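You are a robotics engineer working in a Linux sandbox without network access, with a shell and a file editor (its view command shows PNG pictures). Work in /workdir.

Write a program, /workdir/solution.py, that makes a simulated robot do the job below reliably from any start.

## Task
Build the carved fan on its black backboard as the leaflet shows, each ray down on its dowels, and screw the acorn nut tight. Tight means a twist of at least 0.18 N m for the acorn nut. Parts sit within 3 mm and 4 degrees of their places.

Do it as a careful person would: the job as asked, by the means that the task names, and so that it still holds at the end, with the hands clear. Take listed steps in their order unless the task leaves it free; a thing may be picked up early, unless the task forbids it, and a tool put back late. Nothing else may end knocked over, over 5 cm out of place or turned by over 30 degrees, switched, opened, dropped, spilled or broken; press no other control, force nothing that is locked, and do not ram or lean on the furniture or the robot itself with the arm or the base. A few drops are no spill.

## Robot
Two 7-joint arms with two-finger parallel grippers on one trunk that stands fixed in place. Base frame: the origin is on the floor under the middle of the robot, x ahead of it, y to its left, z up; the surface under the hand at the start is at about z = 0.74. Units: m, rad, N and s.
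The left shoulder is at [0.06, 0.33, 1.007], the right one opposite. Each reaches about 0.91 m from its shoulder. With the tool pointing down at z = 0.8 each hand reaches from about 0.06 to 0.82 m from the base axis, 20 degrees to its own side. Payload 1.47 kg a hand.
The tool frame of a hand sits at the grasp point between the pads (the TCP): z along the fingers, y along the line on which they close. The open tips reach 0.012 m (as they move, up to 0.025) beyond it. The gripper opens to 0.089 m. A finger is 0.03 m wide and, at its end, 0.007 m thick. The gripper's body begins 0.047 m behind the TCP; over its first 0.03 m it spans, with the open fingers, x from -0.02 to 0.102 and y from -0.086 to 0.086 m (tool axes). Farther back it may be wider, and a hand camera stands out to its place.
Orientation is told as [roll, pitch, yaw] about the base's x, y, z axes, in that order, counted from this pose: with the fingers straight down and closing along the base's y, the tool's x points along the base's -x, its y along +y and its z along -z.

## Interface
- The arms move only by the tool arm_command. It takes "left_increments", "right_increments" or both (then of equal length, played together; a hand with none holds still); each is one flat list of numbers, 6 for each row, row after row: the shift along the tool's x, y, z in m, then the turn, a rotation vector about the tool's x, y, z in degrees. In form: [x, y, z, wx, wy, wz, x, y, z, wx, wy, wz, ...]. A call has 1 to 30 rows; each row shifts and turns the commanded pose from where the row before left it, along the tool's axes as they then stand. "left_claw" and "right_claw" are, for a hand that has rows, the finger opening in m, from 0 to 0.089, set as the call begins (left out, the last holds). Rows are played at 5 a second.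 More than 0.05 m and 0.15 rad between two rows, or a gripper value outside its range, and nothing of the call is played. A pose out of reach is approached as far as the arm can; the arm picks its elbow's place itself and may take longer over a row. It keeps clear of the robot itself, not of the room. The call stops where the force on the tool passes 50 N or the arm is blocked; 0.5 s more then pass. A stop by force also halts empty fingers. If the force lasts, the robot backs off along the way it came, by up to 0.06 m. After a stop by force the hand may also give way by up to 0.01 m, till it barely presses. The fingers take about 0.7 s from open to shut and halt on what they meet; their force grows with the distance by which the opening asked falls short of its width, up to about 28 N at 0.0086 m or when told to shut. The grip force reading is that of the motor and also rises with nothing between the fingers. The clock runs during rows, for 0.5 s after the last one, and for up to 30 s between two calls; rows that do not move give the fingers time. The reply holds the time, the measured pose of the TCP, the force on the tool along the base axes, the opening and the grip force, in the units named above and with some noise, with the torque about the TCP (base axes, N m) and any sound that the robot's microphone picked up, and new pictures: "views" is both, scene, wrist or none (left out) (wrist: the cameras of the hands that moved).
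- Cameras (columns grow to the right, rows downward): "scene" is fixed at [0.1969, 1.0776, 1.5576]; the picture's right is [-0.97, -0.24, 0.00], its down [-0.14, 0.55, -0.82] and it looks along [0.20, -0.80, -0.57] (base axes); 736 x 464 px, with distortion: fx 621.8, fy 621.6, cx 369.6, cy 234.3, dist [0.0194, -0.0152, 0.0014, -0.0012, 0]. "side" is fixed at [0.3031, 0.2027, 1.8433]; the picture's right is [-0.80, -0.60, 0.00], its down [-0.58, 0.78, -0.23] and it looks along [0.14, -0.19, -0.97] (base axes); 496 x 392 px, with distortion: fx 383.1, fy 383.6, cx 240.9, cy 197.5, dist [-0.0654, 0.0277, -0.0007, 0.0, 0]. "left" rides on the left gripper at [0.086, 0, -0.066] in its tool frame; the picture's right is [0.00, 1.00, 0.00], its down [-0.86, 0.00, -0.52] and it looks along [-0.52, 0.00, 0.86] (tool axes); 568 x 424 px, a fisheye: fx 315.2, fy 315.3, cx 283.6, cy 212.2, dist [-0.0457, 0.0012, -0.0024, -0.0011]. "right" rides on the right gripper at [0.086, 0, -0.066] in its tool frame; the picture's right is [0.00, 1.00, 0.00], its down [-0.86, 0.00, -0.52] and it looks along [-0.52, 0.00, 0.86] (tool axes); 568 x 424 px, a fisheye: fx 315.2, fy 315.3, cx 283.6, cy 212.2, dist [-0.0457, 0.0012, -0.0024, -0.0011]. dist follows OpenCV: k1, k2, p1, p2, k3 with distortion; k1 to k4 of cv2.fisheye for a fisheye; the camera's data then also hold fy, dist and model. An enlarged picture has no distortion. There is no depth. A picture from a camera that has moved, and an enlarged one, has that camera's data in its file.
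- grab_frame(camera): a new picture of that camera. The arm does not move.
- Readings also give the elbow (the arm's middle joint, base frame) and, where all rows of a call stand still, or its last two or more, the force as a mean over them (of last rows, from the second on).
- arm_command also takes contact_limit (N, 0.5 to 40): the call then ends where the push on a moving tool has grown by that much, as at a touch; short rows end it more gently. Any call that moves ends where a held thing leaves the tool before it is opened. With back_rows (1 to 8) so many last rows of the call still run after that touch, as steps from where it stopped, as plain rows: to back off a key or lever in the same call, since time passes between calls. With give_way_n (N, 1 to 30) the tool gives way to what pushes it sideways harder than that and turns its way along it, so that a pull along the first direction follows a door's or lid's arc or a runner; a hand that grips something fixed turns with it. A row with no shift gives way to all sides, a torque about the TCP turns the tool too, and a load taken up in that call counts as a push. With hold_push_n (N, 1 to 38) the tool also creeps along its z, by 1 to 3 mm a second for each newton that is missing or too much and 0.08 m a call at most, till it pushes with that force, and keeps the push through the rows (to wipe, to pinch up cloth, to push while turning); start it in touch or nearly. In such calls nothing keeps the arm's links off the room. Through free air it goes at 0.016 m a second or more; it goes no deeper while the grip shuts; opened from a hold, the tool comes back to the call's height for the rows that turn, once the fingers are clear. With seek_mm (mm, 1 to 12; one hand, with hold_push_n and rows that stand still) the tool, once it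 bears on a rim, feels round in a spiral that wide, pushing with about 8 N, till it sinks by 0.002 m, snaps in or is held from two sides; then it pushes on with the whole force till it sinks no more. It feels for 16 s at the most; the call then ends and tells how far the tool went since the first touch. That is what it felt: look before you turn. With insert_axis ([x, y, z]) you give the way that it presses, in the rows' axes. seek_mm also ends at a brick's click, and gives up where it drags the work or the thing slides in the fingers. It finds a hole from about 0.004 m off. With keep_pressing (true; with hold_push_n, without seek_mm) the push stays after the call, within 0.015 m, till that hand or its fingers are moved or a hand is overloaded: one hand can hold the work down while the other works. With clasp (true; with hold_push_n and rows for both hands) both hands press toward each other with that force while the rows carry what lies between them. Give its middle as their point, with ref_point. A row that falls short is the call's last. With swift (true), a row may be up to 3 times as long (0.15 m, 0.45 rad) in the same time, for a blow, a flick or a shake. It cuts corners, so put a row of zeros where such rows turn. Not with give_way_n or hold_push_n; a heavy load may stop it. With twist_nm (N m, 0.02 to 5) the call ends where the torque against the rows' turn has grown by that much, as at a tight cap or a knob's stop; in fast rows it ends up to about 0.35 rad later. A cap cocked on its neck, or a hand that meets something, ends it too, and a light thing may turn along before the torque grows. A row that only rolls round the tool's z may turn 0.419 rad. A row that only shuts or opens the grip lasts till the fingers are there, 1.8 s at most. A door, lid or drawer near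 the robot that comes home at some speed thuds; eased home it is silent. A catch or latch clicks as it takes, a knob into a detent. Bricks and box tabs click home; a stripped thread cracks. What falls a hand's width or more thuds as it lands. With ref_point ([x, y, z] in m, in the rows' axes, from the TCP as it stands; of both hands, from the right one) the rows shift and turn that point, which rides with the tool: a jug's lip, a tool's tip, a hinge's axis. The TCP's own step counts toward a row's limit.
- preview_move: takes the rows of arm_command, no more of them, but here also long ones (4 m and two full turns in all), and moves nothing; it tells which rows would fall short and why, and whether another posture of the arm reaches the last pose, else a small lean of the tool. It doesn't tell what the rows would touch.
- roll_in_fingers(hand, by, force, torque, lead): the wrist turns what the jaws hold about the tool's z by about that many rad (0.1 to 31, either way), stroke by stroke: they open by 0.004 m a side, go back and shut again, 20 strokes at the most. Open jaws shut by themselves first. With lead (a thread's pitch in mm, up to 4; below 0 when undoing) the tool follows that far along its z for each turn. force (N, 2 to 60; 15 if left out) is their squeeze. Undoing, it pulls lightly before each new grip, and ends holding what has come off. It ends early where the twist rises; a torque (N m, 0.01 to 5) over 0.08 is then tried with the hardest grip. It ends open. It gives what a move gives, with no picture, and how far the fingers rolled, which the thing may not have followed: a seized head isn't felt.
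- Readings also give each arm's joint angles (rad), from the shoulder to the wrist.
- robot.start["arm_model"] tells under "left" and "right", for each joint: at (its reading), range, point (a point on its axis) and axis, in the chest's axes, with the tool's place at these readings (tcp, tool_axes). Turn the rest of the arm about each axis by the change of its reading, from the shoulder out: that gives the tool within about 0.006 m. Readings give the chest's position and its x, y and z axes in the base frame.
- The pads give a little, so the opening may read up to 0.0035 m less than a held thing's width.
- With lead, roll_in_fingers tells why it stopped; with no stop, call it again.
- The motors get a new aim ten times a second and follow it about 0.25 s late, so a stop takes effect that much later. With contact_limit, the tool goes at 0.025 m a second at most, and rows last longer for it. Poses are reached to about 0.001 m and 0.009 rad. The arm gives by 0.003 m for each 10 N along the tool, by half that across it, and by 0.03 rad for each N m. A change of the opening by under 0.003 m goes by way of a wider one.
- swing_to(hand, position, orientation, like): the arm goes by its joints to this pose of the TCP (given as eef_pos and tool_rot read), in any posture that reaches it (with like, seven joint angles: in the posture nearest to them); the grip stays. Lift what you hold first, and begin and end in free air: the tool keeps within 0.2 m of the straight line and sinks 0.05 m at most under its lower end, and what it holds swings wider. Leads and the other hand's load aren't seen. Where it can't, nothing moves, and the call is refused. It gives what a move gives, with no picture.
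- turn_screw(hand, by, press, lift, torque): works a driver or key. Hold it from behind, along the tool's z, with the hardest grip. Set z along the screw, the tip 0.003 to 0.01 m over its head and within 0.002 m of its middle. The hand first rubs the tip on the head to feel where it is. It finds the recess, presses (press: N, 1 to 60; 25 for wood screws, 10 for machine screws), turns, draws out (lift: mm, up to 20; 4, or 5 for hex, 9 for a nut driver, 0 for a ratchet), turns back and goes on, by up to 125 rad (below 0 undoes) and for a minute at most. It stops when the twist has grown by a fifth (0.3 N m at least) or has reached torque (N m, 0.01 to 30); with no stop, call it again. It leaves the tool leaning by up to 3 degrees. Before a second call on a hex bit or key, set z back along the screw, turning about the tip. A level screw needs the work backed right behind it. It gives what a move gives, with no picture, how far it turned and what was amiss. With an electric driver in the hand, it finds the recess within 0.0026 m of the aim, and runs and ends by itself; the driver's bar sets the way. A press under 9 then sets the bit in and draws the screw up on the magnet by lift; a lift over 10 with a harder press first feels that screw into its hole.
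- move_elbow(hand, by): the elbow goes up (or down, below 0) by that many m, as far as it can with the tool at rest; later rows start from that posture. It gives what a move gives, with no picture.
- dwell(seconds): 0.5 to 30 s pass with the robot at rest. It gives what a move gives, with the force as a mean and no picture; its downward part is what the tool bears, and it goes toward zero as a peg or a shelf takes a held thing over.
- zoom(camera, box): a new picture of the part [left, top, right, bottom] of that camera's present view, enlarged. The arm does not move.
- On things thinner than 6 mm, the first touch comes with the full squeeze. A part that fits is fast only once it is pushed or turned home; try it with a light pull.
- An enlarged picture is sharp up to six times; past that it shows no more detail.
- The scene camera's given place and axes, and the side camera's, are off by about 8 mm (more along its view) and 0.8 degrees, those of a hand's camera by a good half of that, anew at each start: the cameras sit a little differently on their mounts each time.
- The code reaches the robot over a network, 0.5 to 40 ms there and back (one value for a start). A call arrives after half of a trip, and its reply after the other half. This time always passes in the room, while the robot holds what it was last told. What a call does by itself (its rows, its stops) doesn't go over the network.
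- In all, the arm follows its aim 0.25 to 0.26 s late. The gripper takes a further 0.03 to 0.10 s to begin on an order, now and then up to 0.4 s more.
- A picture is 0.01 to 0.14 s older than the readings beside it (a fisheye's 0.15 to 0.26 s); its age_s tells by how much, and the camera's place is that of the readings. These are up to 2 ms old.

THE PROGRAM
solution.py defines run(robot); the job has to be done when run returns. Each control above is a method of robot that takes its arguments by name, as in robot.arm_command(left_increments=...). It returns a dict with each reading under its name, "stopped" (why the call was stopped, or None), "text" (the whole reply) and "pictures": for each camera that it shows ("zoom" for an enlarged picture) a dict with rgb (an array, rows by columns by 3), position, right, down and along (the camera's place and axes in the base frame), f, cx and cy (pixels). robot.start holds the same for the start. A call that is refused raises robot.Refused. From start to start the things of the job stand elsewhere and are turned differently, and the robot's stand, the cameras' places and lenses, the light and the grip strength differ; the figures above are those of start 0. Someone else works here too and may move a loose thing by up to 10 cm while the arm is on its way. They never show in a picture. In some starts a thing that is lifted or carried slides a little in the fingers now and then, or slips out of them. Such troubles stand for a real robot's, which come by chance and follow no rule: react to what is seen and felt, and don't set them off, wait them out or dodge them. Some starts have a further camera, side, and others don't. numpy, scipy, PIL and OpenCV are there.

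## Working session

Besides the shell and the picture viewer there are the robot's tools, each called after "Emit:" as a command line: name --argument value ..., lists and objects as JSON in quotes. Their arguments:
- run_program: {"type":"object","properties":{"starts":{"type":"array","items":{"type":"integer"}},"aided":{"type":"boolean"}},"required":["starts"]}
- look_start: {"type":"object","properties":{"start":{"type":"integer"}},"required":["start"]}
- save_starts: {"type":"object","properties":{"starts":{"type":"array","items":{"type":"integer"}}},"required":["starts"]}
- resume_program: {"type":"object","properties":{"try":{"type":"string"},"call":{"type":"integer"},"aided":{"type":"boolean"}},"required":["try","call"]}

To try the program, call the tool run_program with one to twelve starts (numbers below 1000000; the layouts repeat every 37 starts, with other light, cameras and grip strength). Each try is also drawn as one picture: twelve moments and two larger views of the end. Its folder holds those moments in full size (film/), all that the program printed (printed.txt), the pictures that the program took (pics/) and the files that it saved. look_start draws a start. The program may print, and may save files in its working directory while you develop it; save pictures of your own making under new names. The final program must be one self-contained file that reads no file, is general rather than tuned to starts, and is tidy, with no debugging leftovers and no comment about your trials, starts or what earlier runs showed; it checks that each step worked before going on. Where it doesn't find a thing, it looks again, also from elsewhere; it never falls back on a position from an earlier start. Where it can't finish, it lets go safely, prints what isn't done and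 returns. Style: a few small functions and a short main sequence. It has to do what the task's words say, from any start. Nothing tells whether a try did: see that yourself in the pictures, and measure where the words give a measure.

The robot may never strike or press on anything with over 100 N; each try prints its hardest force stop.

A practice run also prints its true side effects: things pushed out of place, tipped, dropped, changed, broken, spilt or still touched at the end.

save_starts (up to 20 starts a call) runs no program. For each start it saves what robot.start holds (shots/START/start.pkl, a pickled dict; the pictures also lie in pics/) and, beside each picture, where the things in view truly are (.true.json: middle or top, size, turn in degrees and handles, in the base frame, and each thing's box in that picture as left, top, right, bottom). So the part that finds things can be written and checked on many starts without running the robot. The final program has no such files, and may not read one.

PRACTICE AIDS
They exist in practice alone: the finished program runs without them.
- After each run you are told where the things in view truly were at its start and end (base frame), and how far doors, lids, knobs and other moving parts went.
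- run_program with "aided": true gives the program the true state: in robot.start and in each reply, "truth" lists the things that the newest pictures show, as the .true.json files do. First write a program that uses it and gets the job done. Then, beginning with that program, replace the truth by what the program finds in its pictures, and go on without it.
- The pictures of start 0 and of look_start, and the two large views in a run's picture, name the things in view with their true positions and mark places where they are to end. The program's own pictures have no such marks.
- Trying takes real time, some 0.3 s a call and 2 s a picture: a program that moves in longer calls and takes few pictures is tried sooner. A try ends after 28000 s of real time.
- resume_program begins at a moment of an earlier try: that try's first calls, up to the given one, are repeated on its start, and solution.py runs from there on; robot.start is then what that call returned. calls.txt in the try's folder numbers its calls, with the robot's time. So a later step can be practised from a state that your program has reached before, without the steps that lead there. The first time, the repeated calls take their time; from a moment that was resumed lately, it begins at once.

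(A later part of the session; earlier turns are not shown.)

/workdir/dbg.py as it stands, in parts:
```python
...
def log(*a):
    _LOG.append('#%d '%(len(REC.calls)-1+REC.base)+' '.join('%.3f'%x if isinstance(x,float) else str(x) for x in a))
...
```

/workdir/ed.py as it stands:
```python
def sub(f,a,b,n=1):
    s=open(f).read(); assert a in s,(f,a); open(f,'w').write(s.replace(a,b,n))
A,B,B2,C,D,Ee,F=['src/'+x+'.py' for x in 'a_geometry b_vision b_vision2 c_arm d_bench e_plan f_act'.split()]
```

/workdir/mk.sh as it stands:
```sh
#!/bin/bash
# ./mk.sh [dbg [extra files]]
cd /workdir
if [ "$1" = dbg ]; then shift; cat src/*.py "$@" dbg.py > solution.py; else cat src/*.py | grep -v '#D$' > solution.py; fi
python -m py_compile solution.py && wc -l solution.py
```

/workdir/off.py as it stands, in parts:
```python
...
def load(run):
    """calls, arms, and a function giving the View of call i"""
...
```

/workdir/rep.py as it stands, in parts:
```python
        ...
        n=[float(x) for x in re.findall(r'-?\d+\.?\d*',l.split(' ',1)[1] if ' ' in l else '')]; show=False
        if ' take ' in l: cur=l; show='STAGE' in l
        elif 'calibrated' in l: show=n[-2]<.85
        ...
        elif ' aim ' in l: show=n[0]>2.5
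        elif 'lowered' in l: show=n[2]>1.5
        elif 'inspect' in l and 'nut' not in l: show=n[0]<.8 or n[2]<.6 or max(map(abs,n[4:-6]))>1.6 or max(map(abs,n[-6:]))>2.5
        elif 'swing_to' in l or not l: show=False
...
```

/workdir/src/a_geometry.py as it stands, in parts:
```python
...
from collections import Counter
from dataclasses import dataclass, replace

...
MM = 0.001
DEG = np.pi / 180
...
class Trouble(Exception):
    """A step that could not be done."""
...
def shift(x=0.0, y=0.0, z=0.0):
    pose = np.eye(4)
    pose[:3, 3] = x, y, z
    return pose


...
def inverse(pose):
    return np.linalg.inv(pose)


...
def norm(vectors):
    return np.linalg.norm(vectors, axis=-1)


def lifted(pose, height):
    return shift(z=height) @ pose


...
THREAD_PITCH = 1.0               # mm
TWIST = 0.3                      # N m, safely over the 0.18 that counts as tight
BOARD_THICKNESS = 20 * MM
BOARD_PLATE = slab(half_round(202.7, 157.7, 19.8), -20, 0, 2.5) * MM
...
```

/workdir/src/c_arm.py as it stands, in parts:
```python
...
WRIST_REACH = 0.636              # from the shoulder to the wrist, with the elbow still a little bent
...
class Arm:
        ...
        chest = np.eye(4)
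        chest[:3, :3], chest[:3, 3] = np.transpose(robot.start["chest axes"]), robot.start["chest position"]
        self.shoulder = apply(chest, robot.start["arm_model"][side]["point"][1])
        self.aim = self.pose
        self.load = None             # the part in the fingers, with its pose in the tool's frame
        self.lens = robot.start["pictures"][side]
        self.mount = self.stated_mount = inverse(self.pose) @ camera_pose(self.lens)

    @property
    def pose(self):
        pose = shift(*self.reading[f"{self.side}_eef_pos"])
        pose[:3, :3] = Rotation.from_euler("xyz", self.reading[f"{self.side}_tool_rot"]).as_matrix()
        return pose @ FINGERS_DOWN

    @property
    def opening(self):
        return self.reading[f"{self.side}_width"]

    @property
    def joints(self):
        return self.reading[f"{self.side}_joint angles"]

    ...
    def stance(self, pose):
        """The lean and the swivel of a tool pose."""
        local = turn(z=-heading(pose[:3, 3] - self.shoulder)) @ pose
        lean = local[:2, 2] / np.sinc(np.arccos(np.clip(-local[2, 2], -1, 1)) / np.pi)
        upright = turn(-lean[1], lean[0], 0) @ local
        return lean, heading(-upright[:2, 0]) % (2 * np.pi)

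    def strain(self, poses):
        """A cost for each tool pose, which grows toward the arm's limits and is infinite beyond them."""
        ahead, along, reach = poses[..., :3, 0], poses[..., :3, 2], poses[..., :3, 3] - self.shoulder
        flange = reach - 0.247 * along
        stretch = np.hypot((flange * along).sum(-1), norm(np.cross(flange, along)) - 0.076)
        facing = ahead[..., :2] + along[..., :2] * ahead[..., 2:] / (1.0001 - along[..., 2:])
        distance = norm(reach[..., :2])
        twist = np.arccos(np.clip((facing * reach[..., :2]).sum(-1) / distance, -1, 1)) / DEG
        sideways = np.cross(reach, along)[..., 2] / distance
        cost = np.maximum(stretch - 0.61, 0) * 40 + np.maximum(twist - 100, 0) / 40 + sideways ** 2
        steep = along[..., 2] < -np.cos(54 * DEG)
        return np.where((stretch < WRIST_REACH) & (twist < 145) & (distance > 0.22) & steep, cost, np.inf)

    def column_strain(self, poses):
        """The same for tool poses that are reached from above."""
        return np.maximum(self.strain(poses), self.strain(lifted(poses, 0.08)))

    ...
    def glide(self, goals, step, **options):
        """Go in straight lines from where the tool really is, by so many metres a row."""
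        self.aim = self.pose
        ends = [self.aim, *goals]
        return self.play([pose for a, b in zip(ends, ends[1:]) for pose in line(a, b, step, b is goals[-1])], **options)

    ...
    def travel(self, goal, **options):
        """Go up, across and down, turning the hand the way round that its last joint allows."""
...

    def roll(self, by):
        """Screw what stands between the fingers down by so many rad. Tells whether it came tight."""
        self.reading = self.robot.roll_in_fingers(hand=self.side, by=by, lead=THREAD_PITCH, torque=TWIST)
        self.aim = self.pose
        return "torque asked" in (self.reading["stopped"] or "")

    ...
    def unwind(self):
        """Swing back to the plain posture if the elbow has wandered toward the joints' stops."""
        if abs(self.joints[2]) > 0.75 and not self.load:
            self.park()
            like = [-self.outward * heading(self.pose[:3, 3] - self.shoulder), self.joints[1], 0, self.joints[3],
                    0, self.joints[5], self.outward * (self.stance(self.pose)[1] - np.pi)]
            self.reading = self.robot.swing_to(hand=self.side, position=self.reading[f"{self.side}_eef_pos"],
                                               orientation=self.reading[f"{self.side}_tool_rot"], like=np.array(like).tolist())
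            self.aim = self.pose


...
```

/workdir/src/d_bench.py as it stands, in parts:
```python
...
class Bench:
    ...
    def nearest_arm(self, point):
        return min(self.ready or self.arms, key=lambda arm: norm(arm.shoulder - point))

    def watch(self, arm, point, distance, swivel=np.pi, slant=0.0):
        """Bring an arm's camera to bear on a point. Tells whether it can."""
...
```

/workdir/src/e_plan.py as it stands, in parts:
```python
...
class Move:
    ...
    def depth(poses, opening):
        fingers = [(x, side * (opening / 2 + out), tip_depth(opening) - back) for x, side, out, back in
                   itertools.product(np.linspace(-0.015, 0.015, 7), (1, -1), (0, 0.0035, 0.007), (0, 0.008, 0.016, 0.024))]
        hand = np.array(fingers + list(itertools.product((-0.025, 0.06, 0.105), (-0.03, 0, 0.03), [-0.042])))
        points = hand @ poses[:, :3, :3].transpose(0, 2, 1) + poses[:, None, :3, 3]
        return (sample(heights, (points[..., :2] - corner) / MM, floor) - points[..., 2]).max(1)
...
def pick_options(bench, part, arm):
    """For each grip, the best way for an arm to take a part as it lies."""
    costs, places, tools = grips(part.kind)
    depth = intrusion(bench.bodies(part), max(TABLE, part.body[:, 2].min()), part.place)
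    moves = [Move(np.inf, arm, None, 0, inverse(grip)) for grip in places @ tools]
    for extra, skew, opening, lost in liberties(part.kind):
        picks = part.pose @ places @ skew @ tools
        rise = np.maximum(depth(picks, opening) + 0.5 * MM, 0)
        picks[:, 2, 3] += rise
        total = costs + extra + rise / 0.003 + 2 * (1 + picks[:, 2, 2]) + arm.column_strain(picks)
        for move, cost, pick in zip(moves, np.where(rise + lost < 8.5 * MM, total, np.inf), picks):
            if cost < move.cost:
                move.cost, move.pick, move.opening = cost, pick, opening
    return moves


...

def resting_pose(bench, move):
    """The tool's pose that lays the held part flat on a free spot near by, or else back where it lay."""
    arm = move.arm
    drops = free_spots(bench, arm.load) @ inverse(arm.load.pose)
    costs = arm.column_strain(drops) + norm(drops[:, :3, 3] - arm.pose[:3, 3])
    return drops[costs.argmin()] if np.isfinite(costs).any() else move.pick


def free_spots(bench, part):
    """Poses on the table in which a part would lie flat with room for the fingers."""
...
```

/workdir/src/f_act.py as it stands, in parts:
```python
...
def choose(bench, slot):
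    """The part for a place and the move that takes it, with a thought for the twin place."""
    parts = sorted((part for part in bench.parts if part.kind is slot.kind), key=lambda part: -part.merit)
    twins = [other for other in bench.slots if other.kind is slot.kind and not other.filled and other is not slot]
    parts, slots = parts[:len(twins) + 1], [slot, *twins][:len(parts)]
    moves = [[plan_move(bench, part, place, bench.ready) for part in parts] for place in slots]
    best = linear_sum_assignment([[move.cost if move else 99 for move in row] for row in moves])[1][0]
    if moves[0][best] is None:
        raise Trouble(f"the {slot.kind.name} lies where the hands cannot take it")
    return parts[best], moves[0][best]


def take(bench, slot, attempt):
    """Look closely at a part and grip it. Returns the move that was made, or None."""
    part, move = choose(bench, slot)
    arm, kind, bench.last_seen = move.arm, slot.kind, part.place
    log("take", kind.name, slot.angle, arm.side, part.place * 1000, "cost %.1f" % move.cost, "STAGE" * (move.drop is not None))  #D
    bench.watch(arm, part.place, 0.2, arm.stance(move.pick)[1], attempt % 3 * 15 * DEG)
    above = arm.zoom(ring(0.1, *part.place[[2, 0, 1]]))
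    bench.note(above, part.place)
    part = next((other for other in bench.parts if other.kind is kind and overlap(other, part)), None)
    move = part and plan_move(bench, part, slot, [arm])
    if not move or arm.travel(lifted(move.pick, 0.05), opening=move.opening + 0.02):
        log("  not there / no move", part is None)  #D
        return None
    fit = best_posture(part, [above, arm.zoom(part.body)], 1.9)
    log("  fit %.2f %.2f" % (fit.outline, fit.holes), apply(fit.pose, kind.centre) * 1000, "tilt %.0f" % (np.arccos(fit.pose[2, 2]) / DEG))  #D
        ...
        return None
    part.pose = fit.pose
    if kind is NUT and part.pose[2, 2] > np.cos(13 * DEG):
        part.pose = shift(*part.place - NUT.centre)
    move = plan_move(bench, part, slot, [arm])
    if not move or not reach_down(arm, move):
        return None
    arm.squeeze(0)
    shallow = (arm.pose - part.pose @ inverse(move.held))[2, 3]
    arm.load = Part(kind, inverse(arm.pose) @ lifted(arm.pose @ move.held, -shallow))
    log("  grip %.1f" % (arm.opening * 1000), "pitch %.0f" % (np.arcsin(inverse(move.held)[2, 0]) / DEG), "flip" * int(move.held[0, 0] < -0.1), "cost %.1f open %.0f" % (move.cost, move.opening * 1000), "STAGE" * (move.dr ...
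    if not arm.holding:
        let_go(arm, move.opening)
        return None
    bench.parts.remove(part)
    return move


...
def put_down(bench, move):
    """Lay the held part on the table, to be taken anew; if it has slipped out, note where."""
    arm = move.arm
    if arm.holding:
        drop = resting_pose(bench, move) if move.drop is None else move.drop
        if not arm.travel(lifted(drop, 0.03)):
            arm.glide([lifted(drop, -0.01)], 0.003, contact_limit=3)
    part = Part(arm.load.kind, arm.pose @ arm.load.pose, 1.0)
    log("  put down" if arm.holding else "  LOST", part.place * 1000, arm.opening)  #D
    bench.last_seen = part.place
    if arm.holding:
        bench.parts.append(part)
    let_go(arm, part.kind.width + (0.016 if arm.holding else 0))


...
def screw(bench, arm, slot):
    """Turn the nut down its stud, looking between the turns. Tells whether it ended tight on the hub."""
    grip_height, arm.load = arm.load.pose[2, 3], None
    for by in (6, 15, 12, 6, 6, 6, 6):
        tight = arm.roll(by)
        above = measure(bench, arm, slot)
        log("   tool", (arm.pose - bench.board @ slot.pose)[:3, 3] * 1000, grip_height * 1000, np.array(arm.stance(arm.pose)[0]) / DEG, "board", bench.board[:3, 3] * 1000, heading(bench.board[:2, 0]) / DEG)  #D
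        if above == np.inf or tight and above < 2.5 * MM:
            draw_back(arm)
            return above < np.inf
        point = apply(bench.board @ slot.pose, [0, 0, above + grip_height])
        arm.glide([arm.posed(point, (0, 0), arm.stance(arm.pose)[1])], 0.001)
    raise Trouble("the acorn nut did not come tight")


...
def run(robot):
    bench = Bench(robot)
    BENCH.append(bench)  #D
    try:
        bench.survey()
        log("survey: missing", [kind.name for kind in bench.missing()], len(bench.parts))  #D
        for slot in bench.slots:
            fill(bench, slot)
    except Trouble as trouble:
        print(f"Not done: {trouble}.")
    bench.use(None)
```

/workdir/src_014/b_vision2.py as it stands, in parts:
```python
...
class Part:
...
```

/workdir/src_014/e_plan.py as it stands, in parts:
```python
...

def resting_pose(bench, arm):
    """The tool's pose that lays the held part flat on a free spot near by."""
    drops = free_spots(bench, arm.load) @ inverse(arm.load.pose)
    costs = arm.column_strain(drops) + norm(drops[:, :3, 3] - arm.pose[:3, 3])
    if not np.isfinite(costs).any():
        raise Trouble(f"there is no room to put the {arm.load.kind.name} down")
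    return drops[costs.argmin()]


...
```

```bash
cd /workdir; for s in 30 67; do echo == $s; sed -n '/take acorn/,$p' runs/017_start$s/log.txt | grep -v '^ \|Trace' | cut -c1-200 | sed 's/  */ /g; s/np.float64//g' | head -30; done; for s in 13 10; do echo == $s; sed -n '/take acorn/,$p' runs/017_start$s/log.txt | grep -v 'inspect\|tool \[' | cut -c1-220 | sed "s/  */ /g; s/'hand': '[a-z]*', //; s/'lead': 1.0, //"; done
```

```text
== 30
#63 take acorn nut 0.000 right [ 735.7 -157.9 754.8] cost 8.7 STAGE
#68 fit 0.97 1.00 [ 735.3 -159. 753. ] tilt 91
#71 down [-1.5 -0.7 -0.2] 
#72 grip 27.5 pitch 10 cost 8.9 open 42 STAGE
#74 put down [410.8 67.8 738.2] 0.028
<run_path>.Trouble: the acorn nut lies where the hands cannot take it

== 67
#77 take acorn nut 0.000 right [ 488.5 -341.5 806.5] cost 5.3 STAGE
#79 not there / no move True
#79 take acorn nut 0.000 right [ 481. -375.2 764.8] cost 5.4 STAGE
#81 not there / no move True
#83 search acorn nut [ 0.5 -0.4 0.7] []
#85 search acorn nut [ 0.4 -0.4 0.7] []
#87 search acorn nut [ 0.6 -0.3 0.7] [('acorn nut', array([ 731.7, -165.5, 761.4]), (1.85))]
#87 take acorn nut 0.000 right [ 731.7 -165.5 761.4] cost 2.8 STAGE
#91 fit 0.96 1.00 [ 735.2 -159.8 753.5] tilt 93
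#94 down [0.5 1.1 0.1] 
#95 grip 27.2 pitch 20 cost 9.3 open 42 STAGE
#97 put down [413.4 84. 737.9] 0.027
<run_path>.Trouble: the acorn nut lies where the hands cannot take it

== 13
#58 take acorn nut 0.000 right [ 825. -302.9 759.6] cost 3.2 STAGE
#62 fit 0.97 1.00 [ 825.2 -304.9 756.4] tilt 1
#64 down [ 1. -0.1 0.3] 
#65 grip 27.3 pitch 20 cost 3.2 open 42 STAGE
#67 put down [524.1 99.8 756.2] 0.027
#68 take acorn nut 0.000 left [524.1 99.8 756.2] cost 0.0 
#73 fit 0.99 1.00 [521. 98.4 755.7] tilt 1
#77 down [-0.4 0.3 -0.5] 
#78 grip 26.8 pitch -0 cost 0.0 open 42 
#80 sight part 0.97 1.00 [ 1.2 0.4 -0.1 0.1 -0.1 0. ]
#80 board 0.62 73 [-0.9 -0.1 -0. -0. -0. -0.1]
#80 fouling -4.5 strain 0.00
#81 aim 0.15
#82 lowered [ 0.3 -0.5 5.7] [-0.2 -0. 0.3] [-0.5, -1.0, -0.2] [0.01, 0.02, -0.01]
#83 * roll_in_fingers {'by': 6, 'torque': 0.3} None {'t': 200.5, 'fingers rolled': 6.004, 'strokes': 3}
#86 * roll_in_fingers {'by': 15, 'torque': 0.3} None {'t': 261.1, 'fingers rolled': 14.992, 'strokes': 6}
#89 * roll_in_fingers {'by': 12, 'torque': 0.3} None {'t': 310.8, 'fingers rolled': 12.008, 'strokes': 5}
#92 * roll_in_fingers {'by': 6, 'torque': 0.3} the twist at the wrist rose to the torque asked for {'t': 337.2, 'fingers rolled': 3.403, 'strokes': 4}
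#97 board [615.4 30.1 759.6] -0.003
#99 * roll_in_fingers {'by': 0.45, 'torque': 0.3} the twist at the wrist rose to the torque asked for {'t': 359.8, 'fingers rolled': 0.017, 'strokes': 2}
#99 ['t: 359.8', 'fingers rolled: 0.017', 'strokes: 2', 'stopped: the twist at the wrist rose to the torque asked for']
#100 board [615.2 29.8 759.6] 0.011
#102 * roll_in_fingers {'by': 0.45, 'torque': 0.4} None {'t': 367.5, 'fingers rolled': 0.454, 'strokes': 1}
#102 ['t: 367.5', 'fingers rolled: 0.454', 'strokes: 1']
#103 board [615.2 30. 759.6] -0.172
#105 * roll_in_fingers {'by': 0.45, 'torque': 0.5} None {'t': 375.7, 'fingers rolled': 0.454, 'strokes': 1}
#105 ['t: 375.7', 'fingers rolled: 0.454', 'strokes: 1']
#106 board [615.4 29.9 759.6] 0.016
#108 * roll_in_fingers {'by': 0.45, 'torque': 0.7} None {'t': 383.5, 'fingers rolled': 0.454, 'strokes': 1}
#108 ['t: 383.5', 'fingers rolled: 0.454', 'strokes: 1']
#109 board [615. 30.1 759.6] 0.052
== 10
#49 take acorn nut 0.000 left [858.4 197.8 756.8] cost 4.0 STAGE
#53 fit 0.98 1.00 [857.6 197.7 756.8] tilt 1
#55 down [-0.8 0.4 -0.2] 
#56 grip 27.6 pitch 30 cost 3.9 open 42 STAGE
#57 short of left [0.3 0.4 0.8] [0.3 0.4 0.9] 0.084 [-0.115, -0.74, -0.476, 3.163, -1.058, 0.251, 0.791]
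#57 put down [350.1 412. 838.8] 0.028
#58 * SOUND heard thud
#58 take acorn nut 0.000 left [350.1 412. 838.8] cost 0.0 
#61 not there / no move True
#63 search acorn nut [0.4 0.4 0.7] [('acorn nut', array([353.4, 377. , 756.5]), np.float64(1.99))]
#63 take acorn nut 0.000 left [353.4 377. 756.5] cost 5.7 STAGE
#67 fit 0.97 1.00 [352.9 376. 754.1] tilt 91
#69 down [0.1 1.3 0.4] 
#70 grip 27.3 pitch 50 cost 6.0 open 42 STAGE
#73 put down [691.5 356.3 767.9] 0.027
#74 take acorn nut 0.000 left [691.5 356.3 767.9] cost 0.0 
#77 * swing_to left None {'t': 178.2}
#81 fit 1.00 1.00 [676.5 356.7 765.3] tilt 3
#85 down [ 0.4 -0.1 0.9] 
#86 grip 27.4 pitch -0 cost 0.0 open 42 
#88 sight part 0.99 1.00 [ 0.3 0.3 -0.3 0.1 0.1 -0. ]
#88 board 0.89 95 [-0.8 0.1 -0.6 0. -0.1 -0.3]
#88 fouling -5.2 strain 0.00
#89 aim 0.20
#90 lowered [-0.2 0.3 7.4] [-0. -0.1 0. ] [0.3, -1.1, 0.1] [-0.04, -0.01, 0.0]
#91 * roll_in_fingers {'by': 6, 'torque': 0.3} None {'t': 234.9, 'fingers rolled': 6.004, 'strokes': 4}
#94 * roll_in_fingers {'by': 15, 'torque': 0.3} None {'t': 287.6, 'fingers rolled': 14.992, 'strokes': 6}
#97 * roll_in_fingers {'by': 12, 'torque': 0.3} None {'t': 336.2, 'fingers rolled': 12.008, 'strokes': 5}
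#100 * roll_in_fingers {'by': 6, 'torque': 0.3} the twist at the wrist rose to the torque asked for {'t': 362.1, 'fingers rolled': 3.351, 'strokes': 3}
#105 board [447. 422.5 759.9] 44.423
#107 * roll_in_fingers {'by': 0.45, 'torque': 0.3} the twist at the wrist rose to the torque asked for {'t': 384.5, 'fingers rolled': 0.227, 'strokes': 2}
#107 ['t: 384.5', 'fingers rolled: 0.227', 'strokes: 2', 'stopped: the twist at the wrist rose to the torque asked for']
#108 board [447. 423.2 759.9] 44.304
#110 * roll_in_fingers {'by': 0.45, 'torque': 0.4} None {'t': 391.9, 'fingers rolled': 0.454, 'strokes': 1}
#110 ['t: 391.9', 'fingers rolled: 0.454', 'strokes: 1']
#111 board [446.8 423.5 759.9] 44.154
#113 * roll_in_fingers {'by': 0.45, 'torque': 0.5} None {'t': 399.6, 'fingers rolled': 0.454, 'strokes': 1}
#113 ['t: 399.6', 'fingers rolled: 0.454', 'strokes: 1']
#114 board [448. 423. 759.9] 44.262
#116 * roll_in_fingers {'by': 0.45, 'torque': 0.7} None {'t': 407.2, 'fingers rolled': 0.454, 'strokes': 1}
#116 ['t: 407.2', 'fingers rolled: 0.454', 'strokes: 1']
#117 board [447.2 422.9 759.9] 44.063
```

```bash
cd /workdir && python - <<'E'
exec(open('ed.py').read())
sub(A,"TWIST = 0.3                      # N m, safely over the 0.18 that counts as tight\n","")
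sub(C,'''    def roll(self, by):
        """Screw what stands between the fingers down by so many rad. Tells whether it came tight."""''','''    def roll(self, by, twist):
        """Screw what stands between the fingers down by so many rad. Tells whether the twist was reached."""''')
sub(C,"torque=TWIST","torque=twist")
sub(C,'''        cost = np.maximum(stretch - 0.61, 0) * 40 + np.maximum(twist - 100, 0) / 40 + sideways ** 2
        steep = along[..., 2] < -np.cos(54 * DEG)
        return np.where((stretch < WRIST_REACH) & (twist < 145) & (distance > 0.22) & steep, cost, np.inf)
''','''        cost = (np.maximum(stretch - 0.61, 0) * 40 + np.maximum(0.27 - stretch, 0) * 10
                + np.maximum(twist - 100, 0) / 40 + sideways ** 2)
        within = (0.18 < stretch) & (stretch < WRIST_REACH) & (distance > 0.22)
        return np.where(within & (twist < 145) & (along[..., 2] < -np.cos(54 * DEG)), cost, np.inf)
''')
sub(C,'''            self.reading = self.robot.swing_to(hand=self.side, position=self.reading[f"{self.side}_eef_pos"],
                                               orientation=self.reading[f"{self.side}_tool_rot"], like=np.array(like).tolist())
''','''            with suppress(self.robot.Refused):
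                self.reading = self.robot.swing_to(hand=self.side, position=self.read("eef_pos"),
                                                   orientation=self.read("tool_rot"), like=np.array(like).tolist())
''')
sub(C,'''    @property
    def pose(self):
        pose = shift(*self.reading[f"{self.side}_eef_pos"])
        pose[:3, :3] = Rotation.from_euler("xyz", self.reading[f"{self.side}_tool_rot"]).as_matrix()
''','''    def read(self, name):
        return self.reading[f"{self.side}_{name}"]

    @property
    def pose(self):
        pose = shift(*self.read("eef_pos"))
        pose[:3, :3] = Rotation.from_euler("xyz", self.read("tool_rot")).as_matrix()
''')
sub(C,'self.reading[f"{self.side}_width"]','self.read("width")')
sub(C,'self.reading[f"{self.side}_joint angles"]','self.read("joint angles")')
sub(A,"from dataclasses","from contextlib import suppress\nfrom dataclasses")
sub(Ee,'''    moves = [Move(np.inf, arm, None, 0, inverse(grip)) for grip in places @ tools]
''','''    moves = [Move(np.inf, arm, None, 0, None) for _ in costs]
''')
sub(Ee,'''        picks = part.pose @ places @ skew @ tools
        rise = np.maximum(depth(picks, opening) + 0.5 * MM, 0)
        picks[:, 2, 3] += rise
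        total = costs + extra + rise / 0.003 + 2 * (1 + picks[:, 2, 2]) + arm.column_strain(picks)
        for move, cost, pick in zip(moves, np.where(rise + lost < 8.5 * MM, total, np.inf), picks):
            if cost < move.cost:
                move.cost, move.pick, move.opening = cost, pick, opening
''','''        picks = part.pose @ places @ skew @ tools
        gripped = picks @ inverse(places @ tools)
        rise = np.maximum(depth(picks, opening) + 0.5 * MM, 0)
        picks[:, 2, 3] += rise
        total = costs + extra + rise / 0.003 + 2 * (1 + picks[:, 2, 2]) + arm.column_strain(picks)
        for index, cost in enumerate(np.where(rise + lost < 8.5 * MM, total, np.inf)):
            if cost < moves[index].cost:
                moves[index] = Move(cost, arm, picks[index], opening, inverse(picks[index]) @ gripped[index])
''')
sub(Ee,'''def resting_pose(bench, move):
    """The tool's pose that lays the held part flat on a free spot near by, or else back where it lay."""
    arm = move.arm
    drops = free_spots(bench, arm.load) @ inverse(arm.load.pose)
    costs = arm.column_strain(drops) + norm(drops[:, :3, 3] - arm.pose[:3, 3])
    return drops[costs.argmin()] if np.isfinite(costs).any() else move.pick
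''','''def resting_pose(bench, arm):
    """The tool's pose that lays the held part flat on a free spot near by; None if there is none."""
    drops = free_spots(bench, arm.load) @ inverse(arm.load.pose)
    costs = arm.column_strain(drops) + norm(drops[:, :3, 3] - arm.pose[:3, 3])
    return drops[costs.argmin()] if np.isfinite(costs).any() else None
''')
sub(F,'''    shallow = (arm.pose - part.pose @ inverse(move.held))[2, 3]
    arm.load = Part(kind, inverse(arm.pose) @ lifted(arm.pose @ move.held, -shallow))
''','''    arm.load = Part(kind, inverse(arm.pose) @ lifted(arm.pose @ move.held, (move.pick - arm.pose)[2, 3]))
''')
sub(F,'''    if arm.holding:
        drop = resting_pose(bench, move) if move.drop is None else move.drop
        if not arm.travel(lifted(drop, 0.03)):
            arm.glide([lifted(drop, -0.01)], 0.003, contact_limit=3)
''','''    for drop in (move.drop, resting_pose(bench, arm), move.pick):
        if drop is not None and arm.holding and not arm.travel(lifted(drop, 0.03)):
            arm.glide([lifted(drop, -0.01)], 0.003, contact_limit=3)
            if arm.pose[2, 3] < drop[2, 3] + 0.018:
                break
''')
sub(F,'''    if moves[0][best] is None:
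        raise Trouble(f"the {slot.kind.name} lies where the hands cannot take it")
''','')
sub(F,'''    arm, kind, bench.last_seen = move.arm, slot.kind, part.place
    log("take", kind.name, slot.angle, arm.side, part.place * 1000, "cost %.1f" % move.cost, "STAGE" * (move.drop is not None))  #D
    bench.watch(arm, part.place, 0.2, arm.stance(move.pick)[1], attempt % 3 * 15 * DEG)
''','''    arm, kind, bench.last_seen = move.arm if move else bench.nearest_arm(part.place), slot.kind, part.place
    log("take", kind.name, slot.angle, arm.side, part.place * 1000, *(("cost %.1f" % move.cost, "STAGE" * (move.drop is not None)) if move else ["NO MOVE STAGE"]))  #D
    bench.watch(arm, part.place, 0.2, arm.stance(move.pick)[1] if move else np.pi, attempt % 3 * 15 * DEG)
''')
sub(F,'''    for by in (6, 15, 12, 6, 6, 6, 6):
        tight = arm.roll(by)
''','''    for by, twist in ((6, 0.27), (15, 0.27), (12, 0.27), (6, 0.27), (4, 0.26), (4, 0.24), (6, 0.22), (12, 0.21)):
        tight = arm.roll(by, twist)
''')
sub(F,"except Trouble as trouble:","except (Trouble, robot.Refused) as trouble:")
E
./mk.sh dbg
```

```text
1362 solution.py
```

Emit:
run_program --starts '[30,10,2,7,35]'

```text
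start 30: the program ran to its end; ended at 831 s after 343 calls; force stops 0; side effects: none; picture: runs/018_start30/film.png
truly, at the start (base frame, m): half-round backboard middle [0.609, 0.08, 0.774], turned -90.0 degrees; shortest walnut ray middle [0.633, 0.277, 0.756], turned 0.0 degrees; short walnut ray middle [0.721, 0.438, 0.756], turned -17.0 degrees; long walnut ray middle [0.487, 0.338, 0.756], turned 0.0 degrees; longest walnut ray middle [0.494, 0.46, 0.756], turned 0.0 degrees; long walnut ray middle [0.487, 0.399, 0.756], turned 0.0 degrees; short walnut ray middle [0.48, 0.277, 0.756], turned 0.0 degrees; shortest walnut ray middle [0.65, 0.33, 0.756], turned 7.0 degrees; short lime ray middle [0.726, -0.232, 0.747], turned 123.0 degrees; middle cherry ray middle [0.456, -0.428, 0.747], turned 63.0 degrees; long lime ray middle [0.478, -0.303, 0.756], turned 0.0 degrees; long lime ray middle [0.478, -0.241, 0.756], turned 0.0 degrees; middle cherry ray middle [0.471, -0.179, 0.756], turned 0.0 degrees; short lime ray middle [0.604, -0.117, 0.756], turned 0.0 degrees; half-round hub middle [0.427, -0.08, 0.754], turned 75.0 degrees; acorn nut middle [0.736, -0.16, 0.754], turned 158.0 degrees
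truly, at the end (base frame, m): half-round backboard middle [0.607, 0.08, 0.774], turned -90.0 degrees; shortest walnut ray middle [0.535, -0.011, 0.767], turned -79.0 degrees; short walnut ray middle [0.577, 0.002, 0.767], turned -52.0 degrees; long walnut ray middle [0.611, 0.033, 0.767], turned -26.0 degrees; longest walnut ray middle [0.63, 0.08, 0.767], turned 0.0 degrees; long walnut ray middle [0.612, 0.127, 0.767], turned 26.0 degrees; short walnut ray middle [0.578, 0.159, 0.767], turned 52.0 degrees; shortest walnut ray middle [0.535, 0.172, 0.767], turned 78.0 degrees; short lime ray middle [0.552, 0.158, 0.781], turned 65.0 degrees; middle cherry ray middle [0.588, 0.022, 0.781], turned -40.0 degrees; long lime ray middle [0.613, 0.102, 0.781], turned 13.0 degrees; long lime ray middle [0.613, 0.057, 0.781], turned -14.0 degrees; middle cherry ray middle [0.588, 0.138, 0.781], turned 38.0 degrees; short lime ray middle [0.552, 0.002, 0.781], turned -65.0 degrees; half-round hub middle [0.538, 0.08, 0.794], turned -90.0 degrees; acorn nut middle [0.536, 0.08, 0.817], turned -167.0 degrees
real 1419 cpu 69

start 10: the program ran to its end; ended at 755 s after 321 calls; force stops 0; side effects: none; picture: runs/018_start10/film.png
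truly, at the start (base frame, m): half-round backboard middle [0.516, 0.488, 0.774], turned -45.0 degrees; shortest walnut ray middle [0.399, 0.367, 0.747], turned 107.0 degrees; short walnut ray middle [0.33, 0.754, 0.756], turned -122.0 degrees; long walnut ray middle [0.247, 0.583, 0.756], turned 45.0 degrees; longest walnut ray middle [0.165, 0.675, 0.756], turned 45.0 degrees; long walnut ray middle [0.204, 0.626, 0.756], turned 45.0 degrees; short walnut ray middle [0.285, 0.535, 0.756], turned 45.0 degrees; shortest walnut ray middle [0.35, 0.687, 0.756], turned 45.0 degrees; short lime ray middle [0.586, 0.282, 0.756], turned -136.0 degrees; middle cherry ray middle [0.474, 0.252, 0.752], turned -60.0 degrees; long lime ray middle [0.723, 0.13, 0.756], turned -120.0 degrees; long lime ray middle [0.65, 0.168, 0.756], turned 45.0 degrees; middle cherry ray middle [0.601, 0.206, 0.756], turned 45.0 degrees; short lime ray middle [0.786, 0.384, 0.747], turned -31.0 degrees; half-round hub middle [0.734, 0.294, 0.755], turned 21.0 degrees; acorn nut middle [0.858, 0.198, 0.756], turned -66.0 degrees
truly, at the end (base frame, m): half-round backboard middle [0.515, 0.488, 0.774], turned -45.0 degrees; shortest walnut ray middle [0.528, 0.372, 0.767], turned -33.0 degrees; short walnut ray middle [0.438, 0.522, 0.767], turned 97.0 degrees; long walnut ray middle [0.551, 0.457, 0.767], turned 19.0 degrees; longest walnut ray middle [0.531, 0.503, 0.767], turned 45.0 degrees; long walnut ray middle [0.485, 0.524, 0.767], turned 71.0 degrees; short walnut ray middle [0.549, 0.41, 0.767], turned -7.0 degrees; shortest walnut ray middle [0.399, 0.502, 0.767], turned 123.0 degrees; short lime ray middle [0.42, 0.505, 0.781], turned 110.0 degrees; middle cherry ray middle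 [0.542, 0.432, 0.781], turned 5.0 degrees; long lime ray middle [0.503, 0.507, 0.781], turned 58.0 degrees; long lime ray middle [0.534, 0.476, 0.781], turned 32.0 degrees; middle cherry ray middle [0.46, 0.515, 0.781], turned 84.0 degrees; short lime ray middle [0.53, 0.394, 0.781], turned -21.0 degrees; half-round hub middle [0.466, 0.439, 0.794], turned -45.0 degrees; acorn nut middle [0.464, 0.437, 0.817], turned -72.0 degrees
real 1419 cpu 66

start 2: the program ran to its end; ended at 753 s after 309 calls; force stops 0; side effects: none; picture: runs/018_start2/film.png
truly, at the start (base frame, m): half-round backboard middle [0.626, 0.031, 0.774], turned -13.0 degrees; shortest walnut ray middle [0.766, 0.232, 0.757], turned -6.0 degrees; short walnut ray middle [0.787, 0.347, 0.754], turned 179.0 degrees; long walnut ray middle [0.537, 0.288, 0.756], turned 0.0 degrees; longest walnut ray middle [0.544, 0.41, 0.756], turned 0.0 degrees; long walnut ray middle [0.537, 0.349, 0.756], turned 0.0 degrees; short walnut ray middle [0.53, 0.227, 0.756], turned 0.0 degrees; shortest walnut ray middle [0.683, 0.288, 0.756], turned 0.0 degrees; short lime ray middle [0.586, -0.501, 0.747], turned 150.0 degrees; middle cherry ray middle [0.521, -0.167, 0.756], turned 0.0 degrees; long lime ray middle [0.528, -0.353, 0.756], turned 0.0 degrees; long lime ray middle [0.528, -0.291, 0.756], turned 0.0 degrees; middle cherry ray middle [0.521, -0.229, 0.756], turned 0.0 degrees; short lime ray middle [0.654, -0.167, 0.756], turned 0.0 degrees; half-round hub middle [0.731, -0.293, 0.755], turned 133.0 degrees; acorn nut middle [0.556, -0.413, 0.756], turned 153.0 degrees
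truly, at the end (base frame, m): half-round backboard middle [0.626, 0.03, 0.774], turned -13.0 degrees; shortest walnut ray middle [0.698, -0.061, 0.767], turned -1.0 degrees; short walnut ray middle [0.542, 0.018, 0.767], turned 129.0 degrees; long walnut ray middle [0.581, 0.045, 0.767], turned 103.0 degrees; longest walnut ray middle [0.631, 0.052, 0.767], turned 77.0 degrees; long walnut ray middle [0.673, 0.023, 0.767], turned 51.0 degrees; short walnut ray middle [0.696, -0.017, 0.767], turned 25.0 degrees; shortest walnut ray middle [0.52, -0.02, 0.767], turned 155.0 degrees; short lime ray middle [0.538, -0.007, 0.781], turned 142.0 degrees; middle cherry ray middle [0.565, 0.024, 0.781], turned 117.0 degrees; long lime ray middle [0.605, 0.041, 0.781], turned 90.0 degrees; long lime ray middle [0.649, 0.031, 0.781], turned 64.0 degrees; middle cherry ray middle [0.679, -0.002, 0.781], turned 38.0 degrees; short lime ray middle [0.689, -0.041, 0.781], turned 12.0 degrees; half-round hub middle [0.611, -0.038, 0.794], turned -13.0 degrees; acorn nut middle [0.61, -0.04, 0.817], turned -22.0 degrees
real 1376 cpu 66

start 7: the program ran to its end; ended at 840 s after 339 calls; force stops 0; side effects: none; picture: runs/018_start7/film.png
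truly, at the start (base frame, m): half-round backboard middle [0.66, -0.07, 0.774], turned -90.0 degrees; shortest walnut ray middle [0.683, 0.127, 0.756], turned 0.0 degrees; short walnut ray middle [0.793, 0.206, 0.747], turned 90.0 degrees; long walnut ray middle [0.521, 0.17, 0.756], turned -179.0 degrees; longest walnut ray middle [0.544, 0.31, 0.756], turned 0.0 degrees; long walnut ray middle [0.537, 0.249, 0.756], turned 0.0 degrees; short walnut ray middle [0.53, 0.127, 0.756], turned 0.0 degrees; shortest walnut ray middle [0.67, 0.251, 0.756], turned -84.0 degrees; short lime ray middle [0.654, -0.329, 0.756], turned 0.0 degrees; middle cherry ray middle [0.473, 0.003, 0.747], turned -122.0 degrees; long lime ray middle [0.534, -0.582, 0.747], turned -20.0 degrees; long lime ray middle [0.528, -0.391, 0.756], turned 0.0 degrees; middle cherry ray middle [0.521, -0.329, 0.756], turned 0.0 degrees; short lime ray middle [0.773, -0.323, 0.747], turned -50.0 degrees; half-round hub middle [0.664, -0.508, 0.752], turned 98.0 degrees; acorn nut middle [0.515, -0.148, 0.756], turned -98.0 degrees
truly, at the end (base frame, m): half-round backboard middle [0.659, -0.069, 0.774], turned -90.0 degrees; shortest walnut ray middle [0.586, -0.16, 0.767], turned -78.0 degrees; short walnut ray middle [0.629, 0.01, 0.767], turned 51.0 degrees; long walnut ray middle [0.664, -0.116, 0.767], turned -26.0 degrees; longest walnut ray middle [0.681, -0.069, 0.767], turned 0.0 degrees; long walnut ray middle [0.664, -0.023, 0.767], turned 26.0 degrees; short walnut ray middle [0.63, -0.148, 0.767], turned -52.0 degrees; shortest walnut ray middle [0.587, 0.022, 0.767], turned 78.0 degrees; short lime ray middle [0.604, -0.146, 0.781], turned -65.0 degrees; middle cherry ray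 middle [0.64, -0.011, 0.781], turned 38.0 degrees; long lime ray middle [0.665, -0.046, 0.781], turned 13.0 degrees; long lime ray middle [0.666, -0.092, 0.781], turned -13.0 degrees; middle cherry ray middle [0.64, -0.128, 0.781], turned -39.0 degrees; short lime ray middle [0.604, 0.008, 0.781], turned 65.0 degrees; half-round hub middle [0.59, -0.069, 0.794], turned -90.0 degrees; acorn nut middle [0.588, -0.069, 0.817], turned -110.0 degrees
real 1545 cpu 75

start 35: the program ran to its end; ended at 846 s after 361 calls; force stops 0; side effects: none; picture: runs/018_start35/film.png
truly, at the start (base frame, m): half-round backboard middle [0.609, 0.08, 0.774], turned -90.0 degrees; shortest walnut ray middle [0.633, 0.277, 0.756], turned 0.0 degrees; short walnut ray middle [0.734, 0.449, 0.754], turned 166.0 degrees; long walnut ray middle [0.487, 0.338, 0.756], turned 0.0 degrees; longest walnut ray middle [0.494, 0.46, 0.756], turned 0.0 degrees; long walnut ray middle [0.487, 0.399, 0.756], turned 0.0 degrees; short walnut ray middle [0.427, 0.164, 0.747], turned 110.0 degrees; shortest walnut ray middle [0.685, 0.342, 0.756], turned 166.0 degrees; short lime ray middle [0.434, -0.032, 0.747], turned -57.0 degrees; middle cherry ray middle [0.468, -0.357, 0.753], turned 91.0 degrees; long lime ray middle [0.629, -0.431, 0.747], turned 143.0 degrees; long lime ray middle [0.399, -0.335, 0.752], turned 95.0 degrees; middle cherry ray middle [0.437, -0.136, 0.756], turned -167.0 degrees; short lime ray middle [0.604, -0.117, 0.756], turned 0.0 degrees; half-round hub middle [0.777, -0.246, 0.746], turned -123.0 degrees; acorn nut middle [0.596, -0.202, 0.765], turned 26.0 degrees
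truly, at the end (base frame, m): half-round backboard middle [0.609, 0.08, 0.774], turned -90.0 degrees; shortest walnut ray middle [0.537, -0.012, 0.767], turned -78.0 degrees; short walnut ray middle [0.578, 0.158, 0.767], turned 52.0 degrees; long walnut ray middle [0.614, 0.033, 0.767], turned -26.0 degrees; longest walnut ray middle [0.631, 0.08, 0.767], turned 0.0 degrees; long walnut ray middle [0.613, 0.127, 0.767], turned 26.0 degrees; short walnut ray middle [0.579, 0.0, 0.767], turned -52.0 degrees; shortest walnut ray middle [0.537, 0.17, 0.767], turned 78.0 degrees; short lime ray middle [0.553, 0.157, 0.781], turned 65.0 degrees; middle cherry ray middle [0.589, 0.021, 0.781], turned -40.0 degrees; long lime ray middle [0.615, 0.057, 0.781], turned -14.0 degrees; long lime ray middle [0.614, 0.102, 0.781], turned 12.0 degrees; middle cherry ray middle [0.589, 0.139, 0.781], turned 39.0 degrees; short lime ray middle [0.553, 0.002, 0.781], turned -67.0 degrees; half-round hub middle [0.539, 0.079, 0.794], turned -90.0 degrees; acorn nut middle [0.537, 0.08, 0.817], turned -166.0 degrees
real 1544 cpu 71
```

```bash
cd /workdir && cp solution.py sol_018_dbg.py; cp -r src src_018; ls runs/018_start30 runs/018_start30/film | tr '\n' ' '; python - <<'E'
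exec(open('ed.py').read())
sub('rep.py',"""elif 'inspect' in l and 'nut' not in l: show=n[0]<.8 or n[2]<.6 or max(map(abs,n[4:-6]))>1.6 or max(map(abs,n[-6:]))>2.5""","""elif 'inspect' in l: show=n[0]<.8 or n[2]<.6 or n[4]>1.9 or (not nut and not -3<n[5]<1.8) or max(map(abs,n[-6:]))>2.5
        elif ' tool [' in l: show=False
        elif 'roll_in' in l:
            show='None' not in l; rolled+=n[-2]; l=l.split()[0]+' tight after %.1f rad, twist %s; then %s'%(rolled,n[2],L[L.index(l)+1].split('[')[1][:-2])""")
sub('rep.py',"if ' take ' in l: cur=l;","if ' take ' in l: cur=l; nut='acorn' in l;")
sub('rep.py',"    cur=''\n","    cur=''; nut=False; rolled=0\n")
sub('rep.py',"show=n[2]>1.5","show=not 4.5<n[2]<8.6 if nut else n[2]>1.5")
E
python rep.py 018 | cut -c1-150
```

```text
runs/018_start30: cal.pkl calls.pkl calls.txt film film.png log.txt pics printed.txt solution.py states.pkl  runs/018_start30/film: 00_0s.png 01_30s.png 02_70s.png 03_99s.png 04_140s.png 05_176s.png 06_248s.png 07_310s.png 08_429s.png 09_536s.png 10_746s.png 11_831s.png == 018_start10 takes 17 sights 18 swings 1 | real 1419 cpu 66
   #48 take shortest walnut ray -78 left [399. 367.4 745.5] cost 0.2
      #62 lowered [-0.1 -0.3 1.8] [0.1 0.1 0.2] [0.5, -0.4, 0.9] [0.01, 0.03, 0.03]
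      #63 lowered [-0.2 -0.4 1.8] [ 0. -0. 0.2] [-0.3, -0.7, 1.1] [-0.04, -0.03, 0.03]
   #67 take short walnut ray 52 left [329.5 754.8 755.6] cost 0.6
      #79 lowered [-1.8 -0.7 11.4] [ 0.3 -0.1 0. ] [-0.5, 0.1, 0.4] [0.0, 0.02, -0.01]
   #104 take long walnut ray 26 left [243. 582.2 749.1] cost 0.2
      #112 * STOP stopped in row 7 (left hand): the held thing left the tool
      #112 LOST [269.9 579.6 840.5] 0.000
   #113 take long walnut ray 26 left [203.4 627.1 754.5] cost 0.1
      #125 lowered [ 0.8 -0.6 9.4] [ 0.1 0.1 -0. ] [-0.4, 1.4, -0.9] [0.0, -0.01, 0.0]
   #133 take long walnut ray -26 left [244.4 588.2 749.2] cost 0.7
      #145 lowered [ 1.1 -0.3 10.3] [0.1 0.3 0.1] [-0.4, 0.1, 0.3] [-0.02, -0.01, 0.04]
      #279 take acorn nut 0.000 left [858.8 198.1 756.7] cost 4.0 STAGE
      #288 grip 27.8 pitch 30 cost 3.9 open 42 STAGE
      #290 put down [684.8 372.5 764.6] 0.028
   #291 take acorn nut 0.000 left [684.8 372.5 764.6] cost 0.0
      #317 tight after 36.4 rad, twist 0.27; then 0.8 0.8
== 018_start2 takes 16 sights 19 swings 1 | real 1376 cpu 66
      #42 take shortest walnut ray 78 left [684.2 288.6 754.9] cost 3.0 STAGE
      #49 grip 28.4 pitch -0 cost 3.0 open 40 STAGE
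      #51 put down [491.3 132.1 745.9] 0.028
   #52 take shortest walnut ray 78 left [491.3 132.1 745.9] cost 0.3
      #64 lowered [-0.5 -0.5 9.7] [ 0. 0.1 -0.1] [-0.6, 0.3, 0.2] [0.05, 0.06, -0.03]
      #68 lowered [0.1 0.8 9.6] [-0.1 0. -0. ] [-0.8, 0.7, 1.0] [0.02, 0.01, 0.0]
      #73 lowered [ 0.9 -0.8 10.5] [ 0. 0.2 -0.1] [-0.6, 0.4, 0.9] [-0.02, 0.04, -0.01]
      #78 lowered [ 1.1 -0.6 10.6] [ 0. -0.1 0.4] [-0.4, 0.4, 0.6] [0.04, -0.02, -0.04]
   #269 take hub 0.000 right [ 731.7 -293.2 753.8] cost 0.7
      #278 sight part 0.94 1.00 [-4.3 0.5 2.6 0.3 -0.6 -0.1]
   #284 take acorn nut 0.000 right [ 555.6 -412.4 758.4] cost 0.0
      #305 tight after 36.4 rad, twist 0.27; then 0.8 0.3
== 018_start30 takes 19 sights 16 swings 3 | real 1419 cpu 69
   #105 take long walnut ray 26 left [487.2 399.7 755. ] cost
      #115 aim 2.70
      #119 lowered [ 0.6 0. 10.3] [ 0.1 -0.2 -0.1] [-0.8, 0.1, -0.2] [0.01, -0.01, 0.03]
   #159 take short lime ray 65 right [ 726.1 -231.9 740.6] cost
      #166 down [-0.6 0.5 4.3] touched
      #281 take acorn nut 0.000 right [ 736. -158. 752.5] cost 8.9 STAGE
      #290 grip 27.1 pitch 10 cost 9.0 open 42 STAGE
      #292 put down [410.6 66.9 752.5] 0.027
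   #293 take acorn nut 0.000 right [410.6 66.9 752.5] cost 0.0
      #296 not there / no move True
      #299 search acorn nut [0.4 0.1 0.7] [('acorn nut', array([411.3, 66.8, 753.5]), np.float64(2.0))]
      #299 take acorn nut 0.000 right [411.3 66.8 753.5] cost 5.5 STAGE
      #302 not there / no move True
      #305 search acorn nut [0.4 0.1 0.7] [('acorn nut', array([411.1, 67.1, 754.5]), np.float64(2.0))]
      #305 take acorn nut 0.000 right [411.1 67.1 754.5] cost 5.4 STAGE
      #313 grip 26.9 pitch 50 cost 6.3 open 42 STAGE
      #315 put down [414.3 118. 761.4] 0.027
   #316 take acorn nut 0.000 left [414.3 118. 761.4] cost 0.0
      #339 tight after 37.1 rad, twist 0.27; then 0.7 1. 
== 018_start35 takes 19 sights 19 swings 3 | real 1544 cpu 71
   #57 take shortest walnut ray -78 left [632.4 277.3 755.3] cost 0.0
      #71 lowered [0.6 0.4 9.5] [-0.3 0.1 -0.1] [-1.3, 1.3, 0.5] [0.01, 0.01, 0.02]
   #99 take short walnut ray -52 right [427.8 162.5 751.2] cost 0.0
      #104 fit 0.58 0.54 [426. 165.5 746.5] tilt 5
   #104 take short walnut ray -52 right [426.2 165.5 746.9] cost 0.0
      #107 not there / no move True
   #140 take long walnut ray -26 left [486.7 337.8 755. ] cost
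      #153 lowered [ 0.1 -0. 9.2] [-0.1 0.2 -0.1] [-1.5, 0.3, 0.1] [0.0, -0.01, -0.01]
      #157 lowered [-0.1 -0.7 9.5] [0. 0.1 0.3] [-0.2, 1.2, 0.0] [-0.01, 0.01, -0.01]
   #168 take longest walnut ray 0.000 left [494.1 461. 754.7] cost 0.1
      #176 * STOP stopped in row 9 (left hand): the held thing left the tool
      #176 LOST [525.2 373.2 837.1] 0.000
      #179 short of left [0.5 0.4 1. ] [0.5 0.4 1. ] 0.010 [-0.038, -0.456, -0.073, 2.637, -0.049, 0.607, 0.031]
      #180 search longest walnut ray [0.5 0.4 0.7] [('longest walnut ray', array([492.5, 461. , 755.3]), np.float64(1.9))]
   #180 take longest walnut ray 0.000 left [492.5 461. 755.3] cost 0.1
      #188 * STOP stopped in row 7 (left hand): the held thing left the tool
      #188 LOST [498. 441.8 841. ] 0.000
      #191 search longest walnut ray [0.5 0.4 0.7] [('longest walnut ray', array([488.4, 465.9, 754.8]), np.float64(1.91))]
   #191 take longest walnut ray 0.000 left [488.4 465.9 754.8] cost 0.1
      #205 lowered [ 1.7 -0.5 11.4] [ 0.2 -0.5 -0.1] [-0.7, 0.5, 0.5] [-0.01, -0.04, -0.01]
   #213 take short lime ray 65 left [433.6 -29.2 743.8] cost 0.6
      #224 lowered [ 0.7 -0.1 3. ] [-0.1 0.3 -0.1] [-2.6, 1.6, 0.0] [0.08, 0.06, -0.08]
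   #298 take long lime ray -13 right [ 630.1 -429.7 743.6] cost
      #312 lowered [ 0.5 -0.2 7. ] [ 0. 0.2 -0.3] [0.6, -0.6, 0.6] [-0.05, -0.04, 0.04]
   #335 take acorn nut 0.000 right [ 595.9 -200.6 765. ] cost
      #357 tight after 36.7 rad, twist 0.27; then 1.1 0.7
== 018_start7 takes 17 sights 18 swings 4 | real 1545 cpu 75
   #82 take short walnut ray 52 left [793.5 206.6 745.6] cost 2.9
      #88 down [-0.2 -0.2 8.1] touched
   #88 take short walnut ray 52 left [792.6 205.8 746.3] cost 2.6
      #95 down [ 0.7 -0.2 7.6] touched
      #96 grip 0.3 pitch 0 cost 2.6 open 40 
   #97 take short walnut ray 52 left [793. 206.1 746.3] cost 2.6
      #105 grip 29.7 pitch 0 cost 2.8 open 40 
      #107 sight part 0.86 0.59 [-0.3 1.3 1.5 0.4 -0.9 -0.2]
      #109 lowered [ 0.6 -0.9 2.8] [-0. -0.1 0.2] [0.4, 0.5, 1.2] [0.0, -0.03, 0.0]
      #110 lowered [ 0.4 -0.9 2.4] [-0. -0.5 0.2] [-1.3, -0.5, 6.0] [0.07, -0.15, 0.02]
   #130 take long walnut ray 26 left [537.2 249.6 755.7] cost 0.6
      #143 lowered [ 0.7 -0.2 10.2] [ 0.1 -0.2 0.1] [0.1, 0.4, 0.8] [0.02, 0.0, 0.0]
   #170 take longest walnut ray 0.000 left [543.8 310.1 755.4] cost 0.9
      #182 lowered [0.8 0.2 9.2] [ 0.3 0.1 -0.1] [-1.0, 0.6, -0.5] [0.01, 0.04, -0.02]
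   #222 take middle cherry ray 39 left [473.1 3.9 746.1] cost 0.5
      #236 lowered [ 0.7 -0.2 9.7] [-0.2 0.4 -0.2] [-0.2, 0.2, -0.1] [-0.02, 0.03, 0.0]
   #309 take acorn nut 0.000 left [ 515.2 -147.5 757.6] cost 0.0
      #335 tight after 39.5 rad, twist 0.26; then 1. 0.4
```

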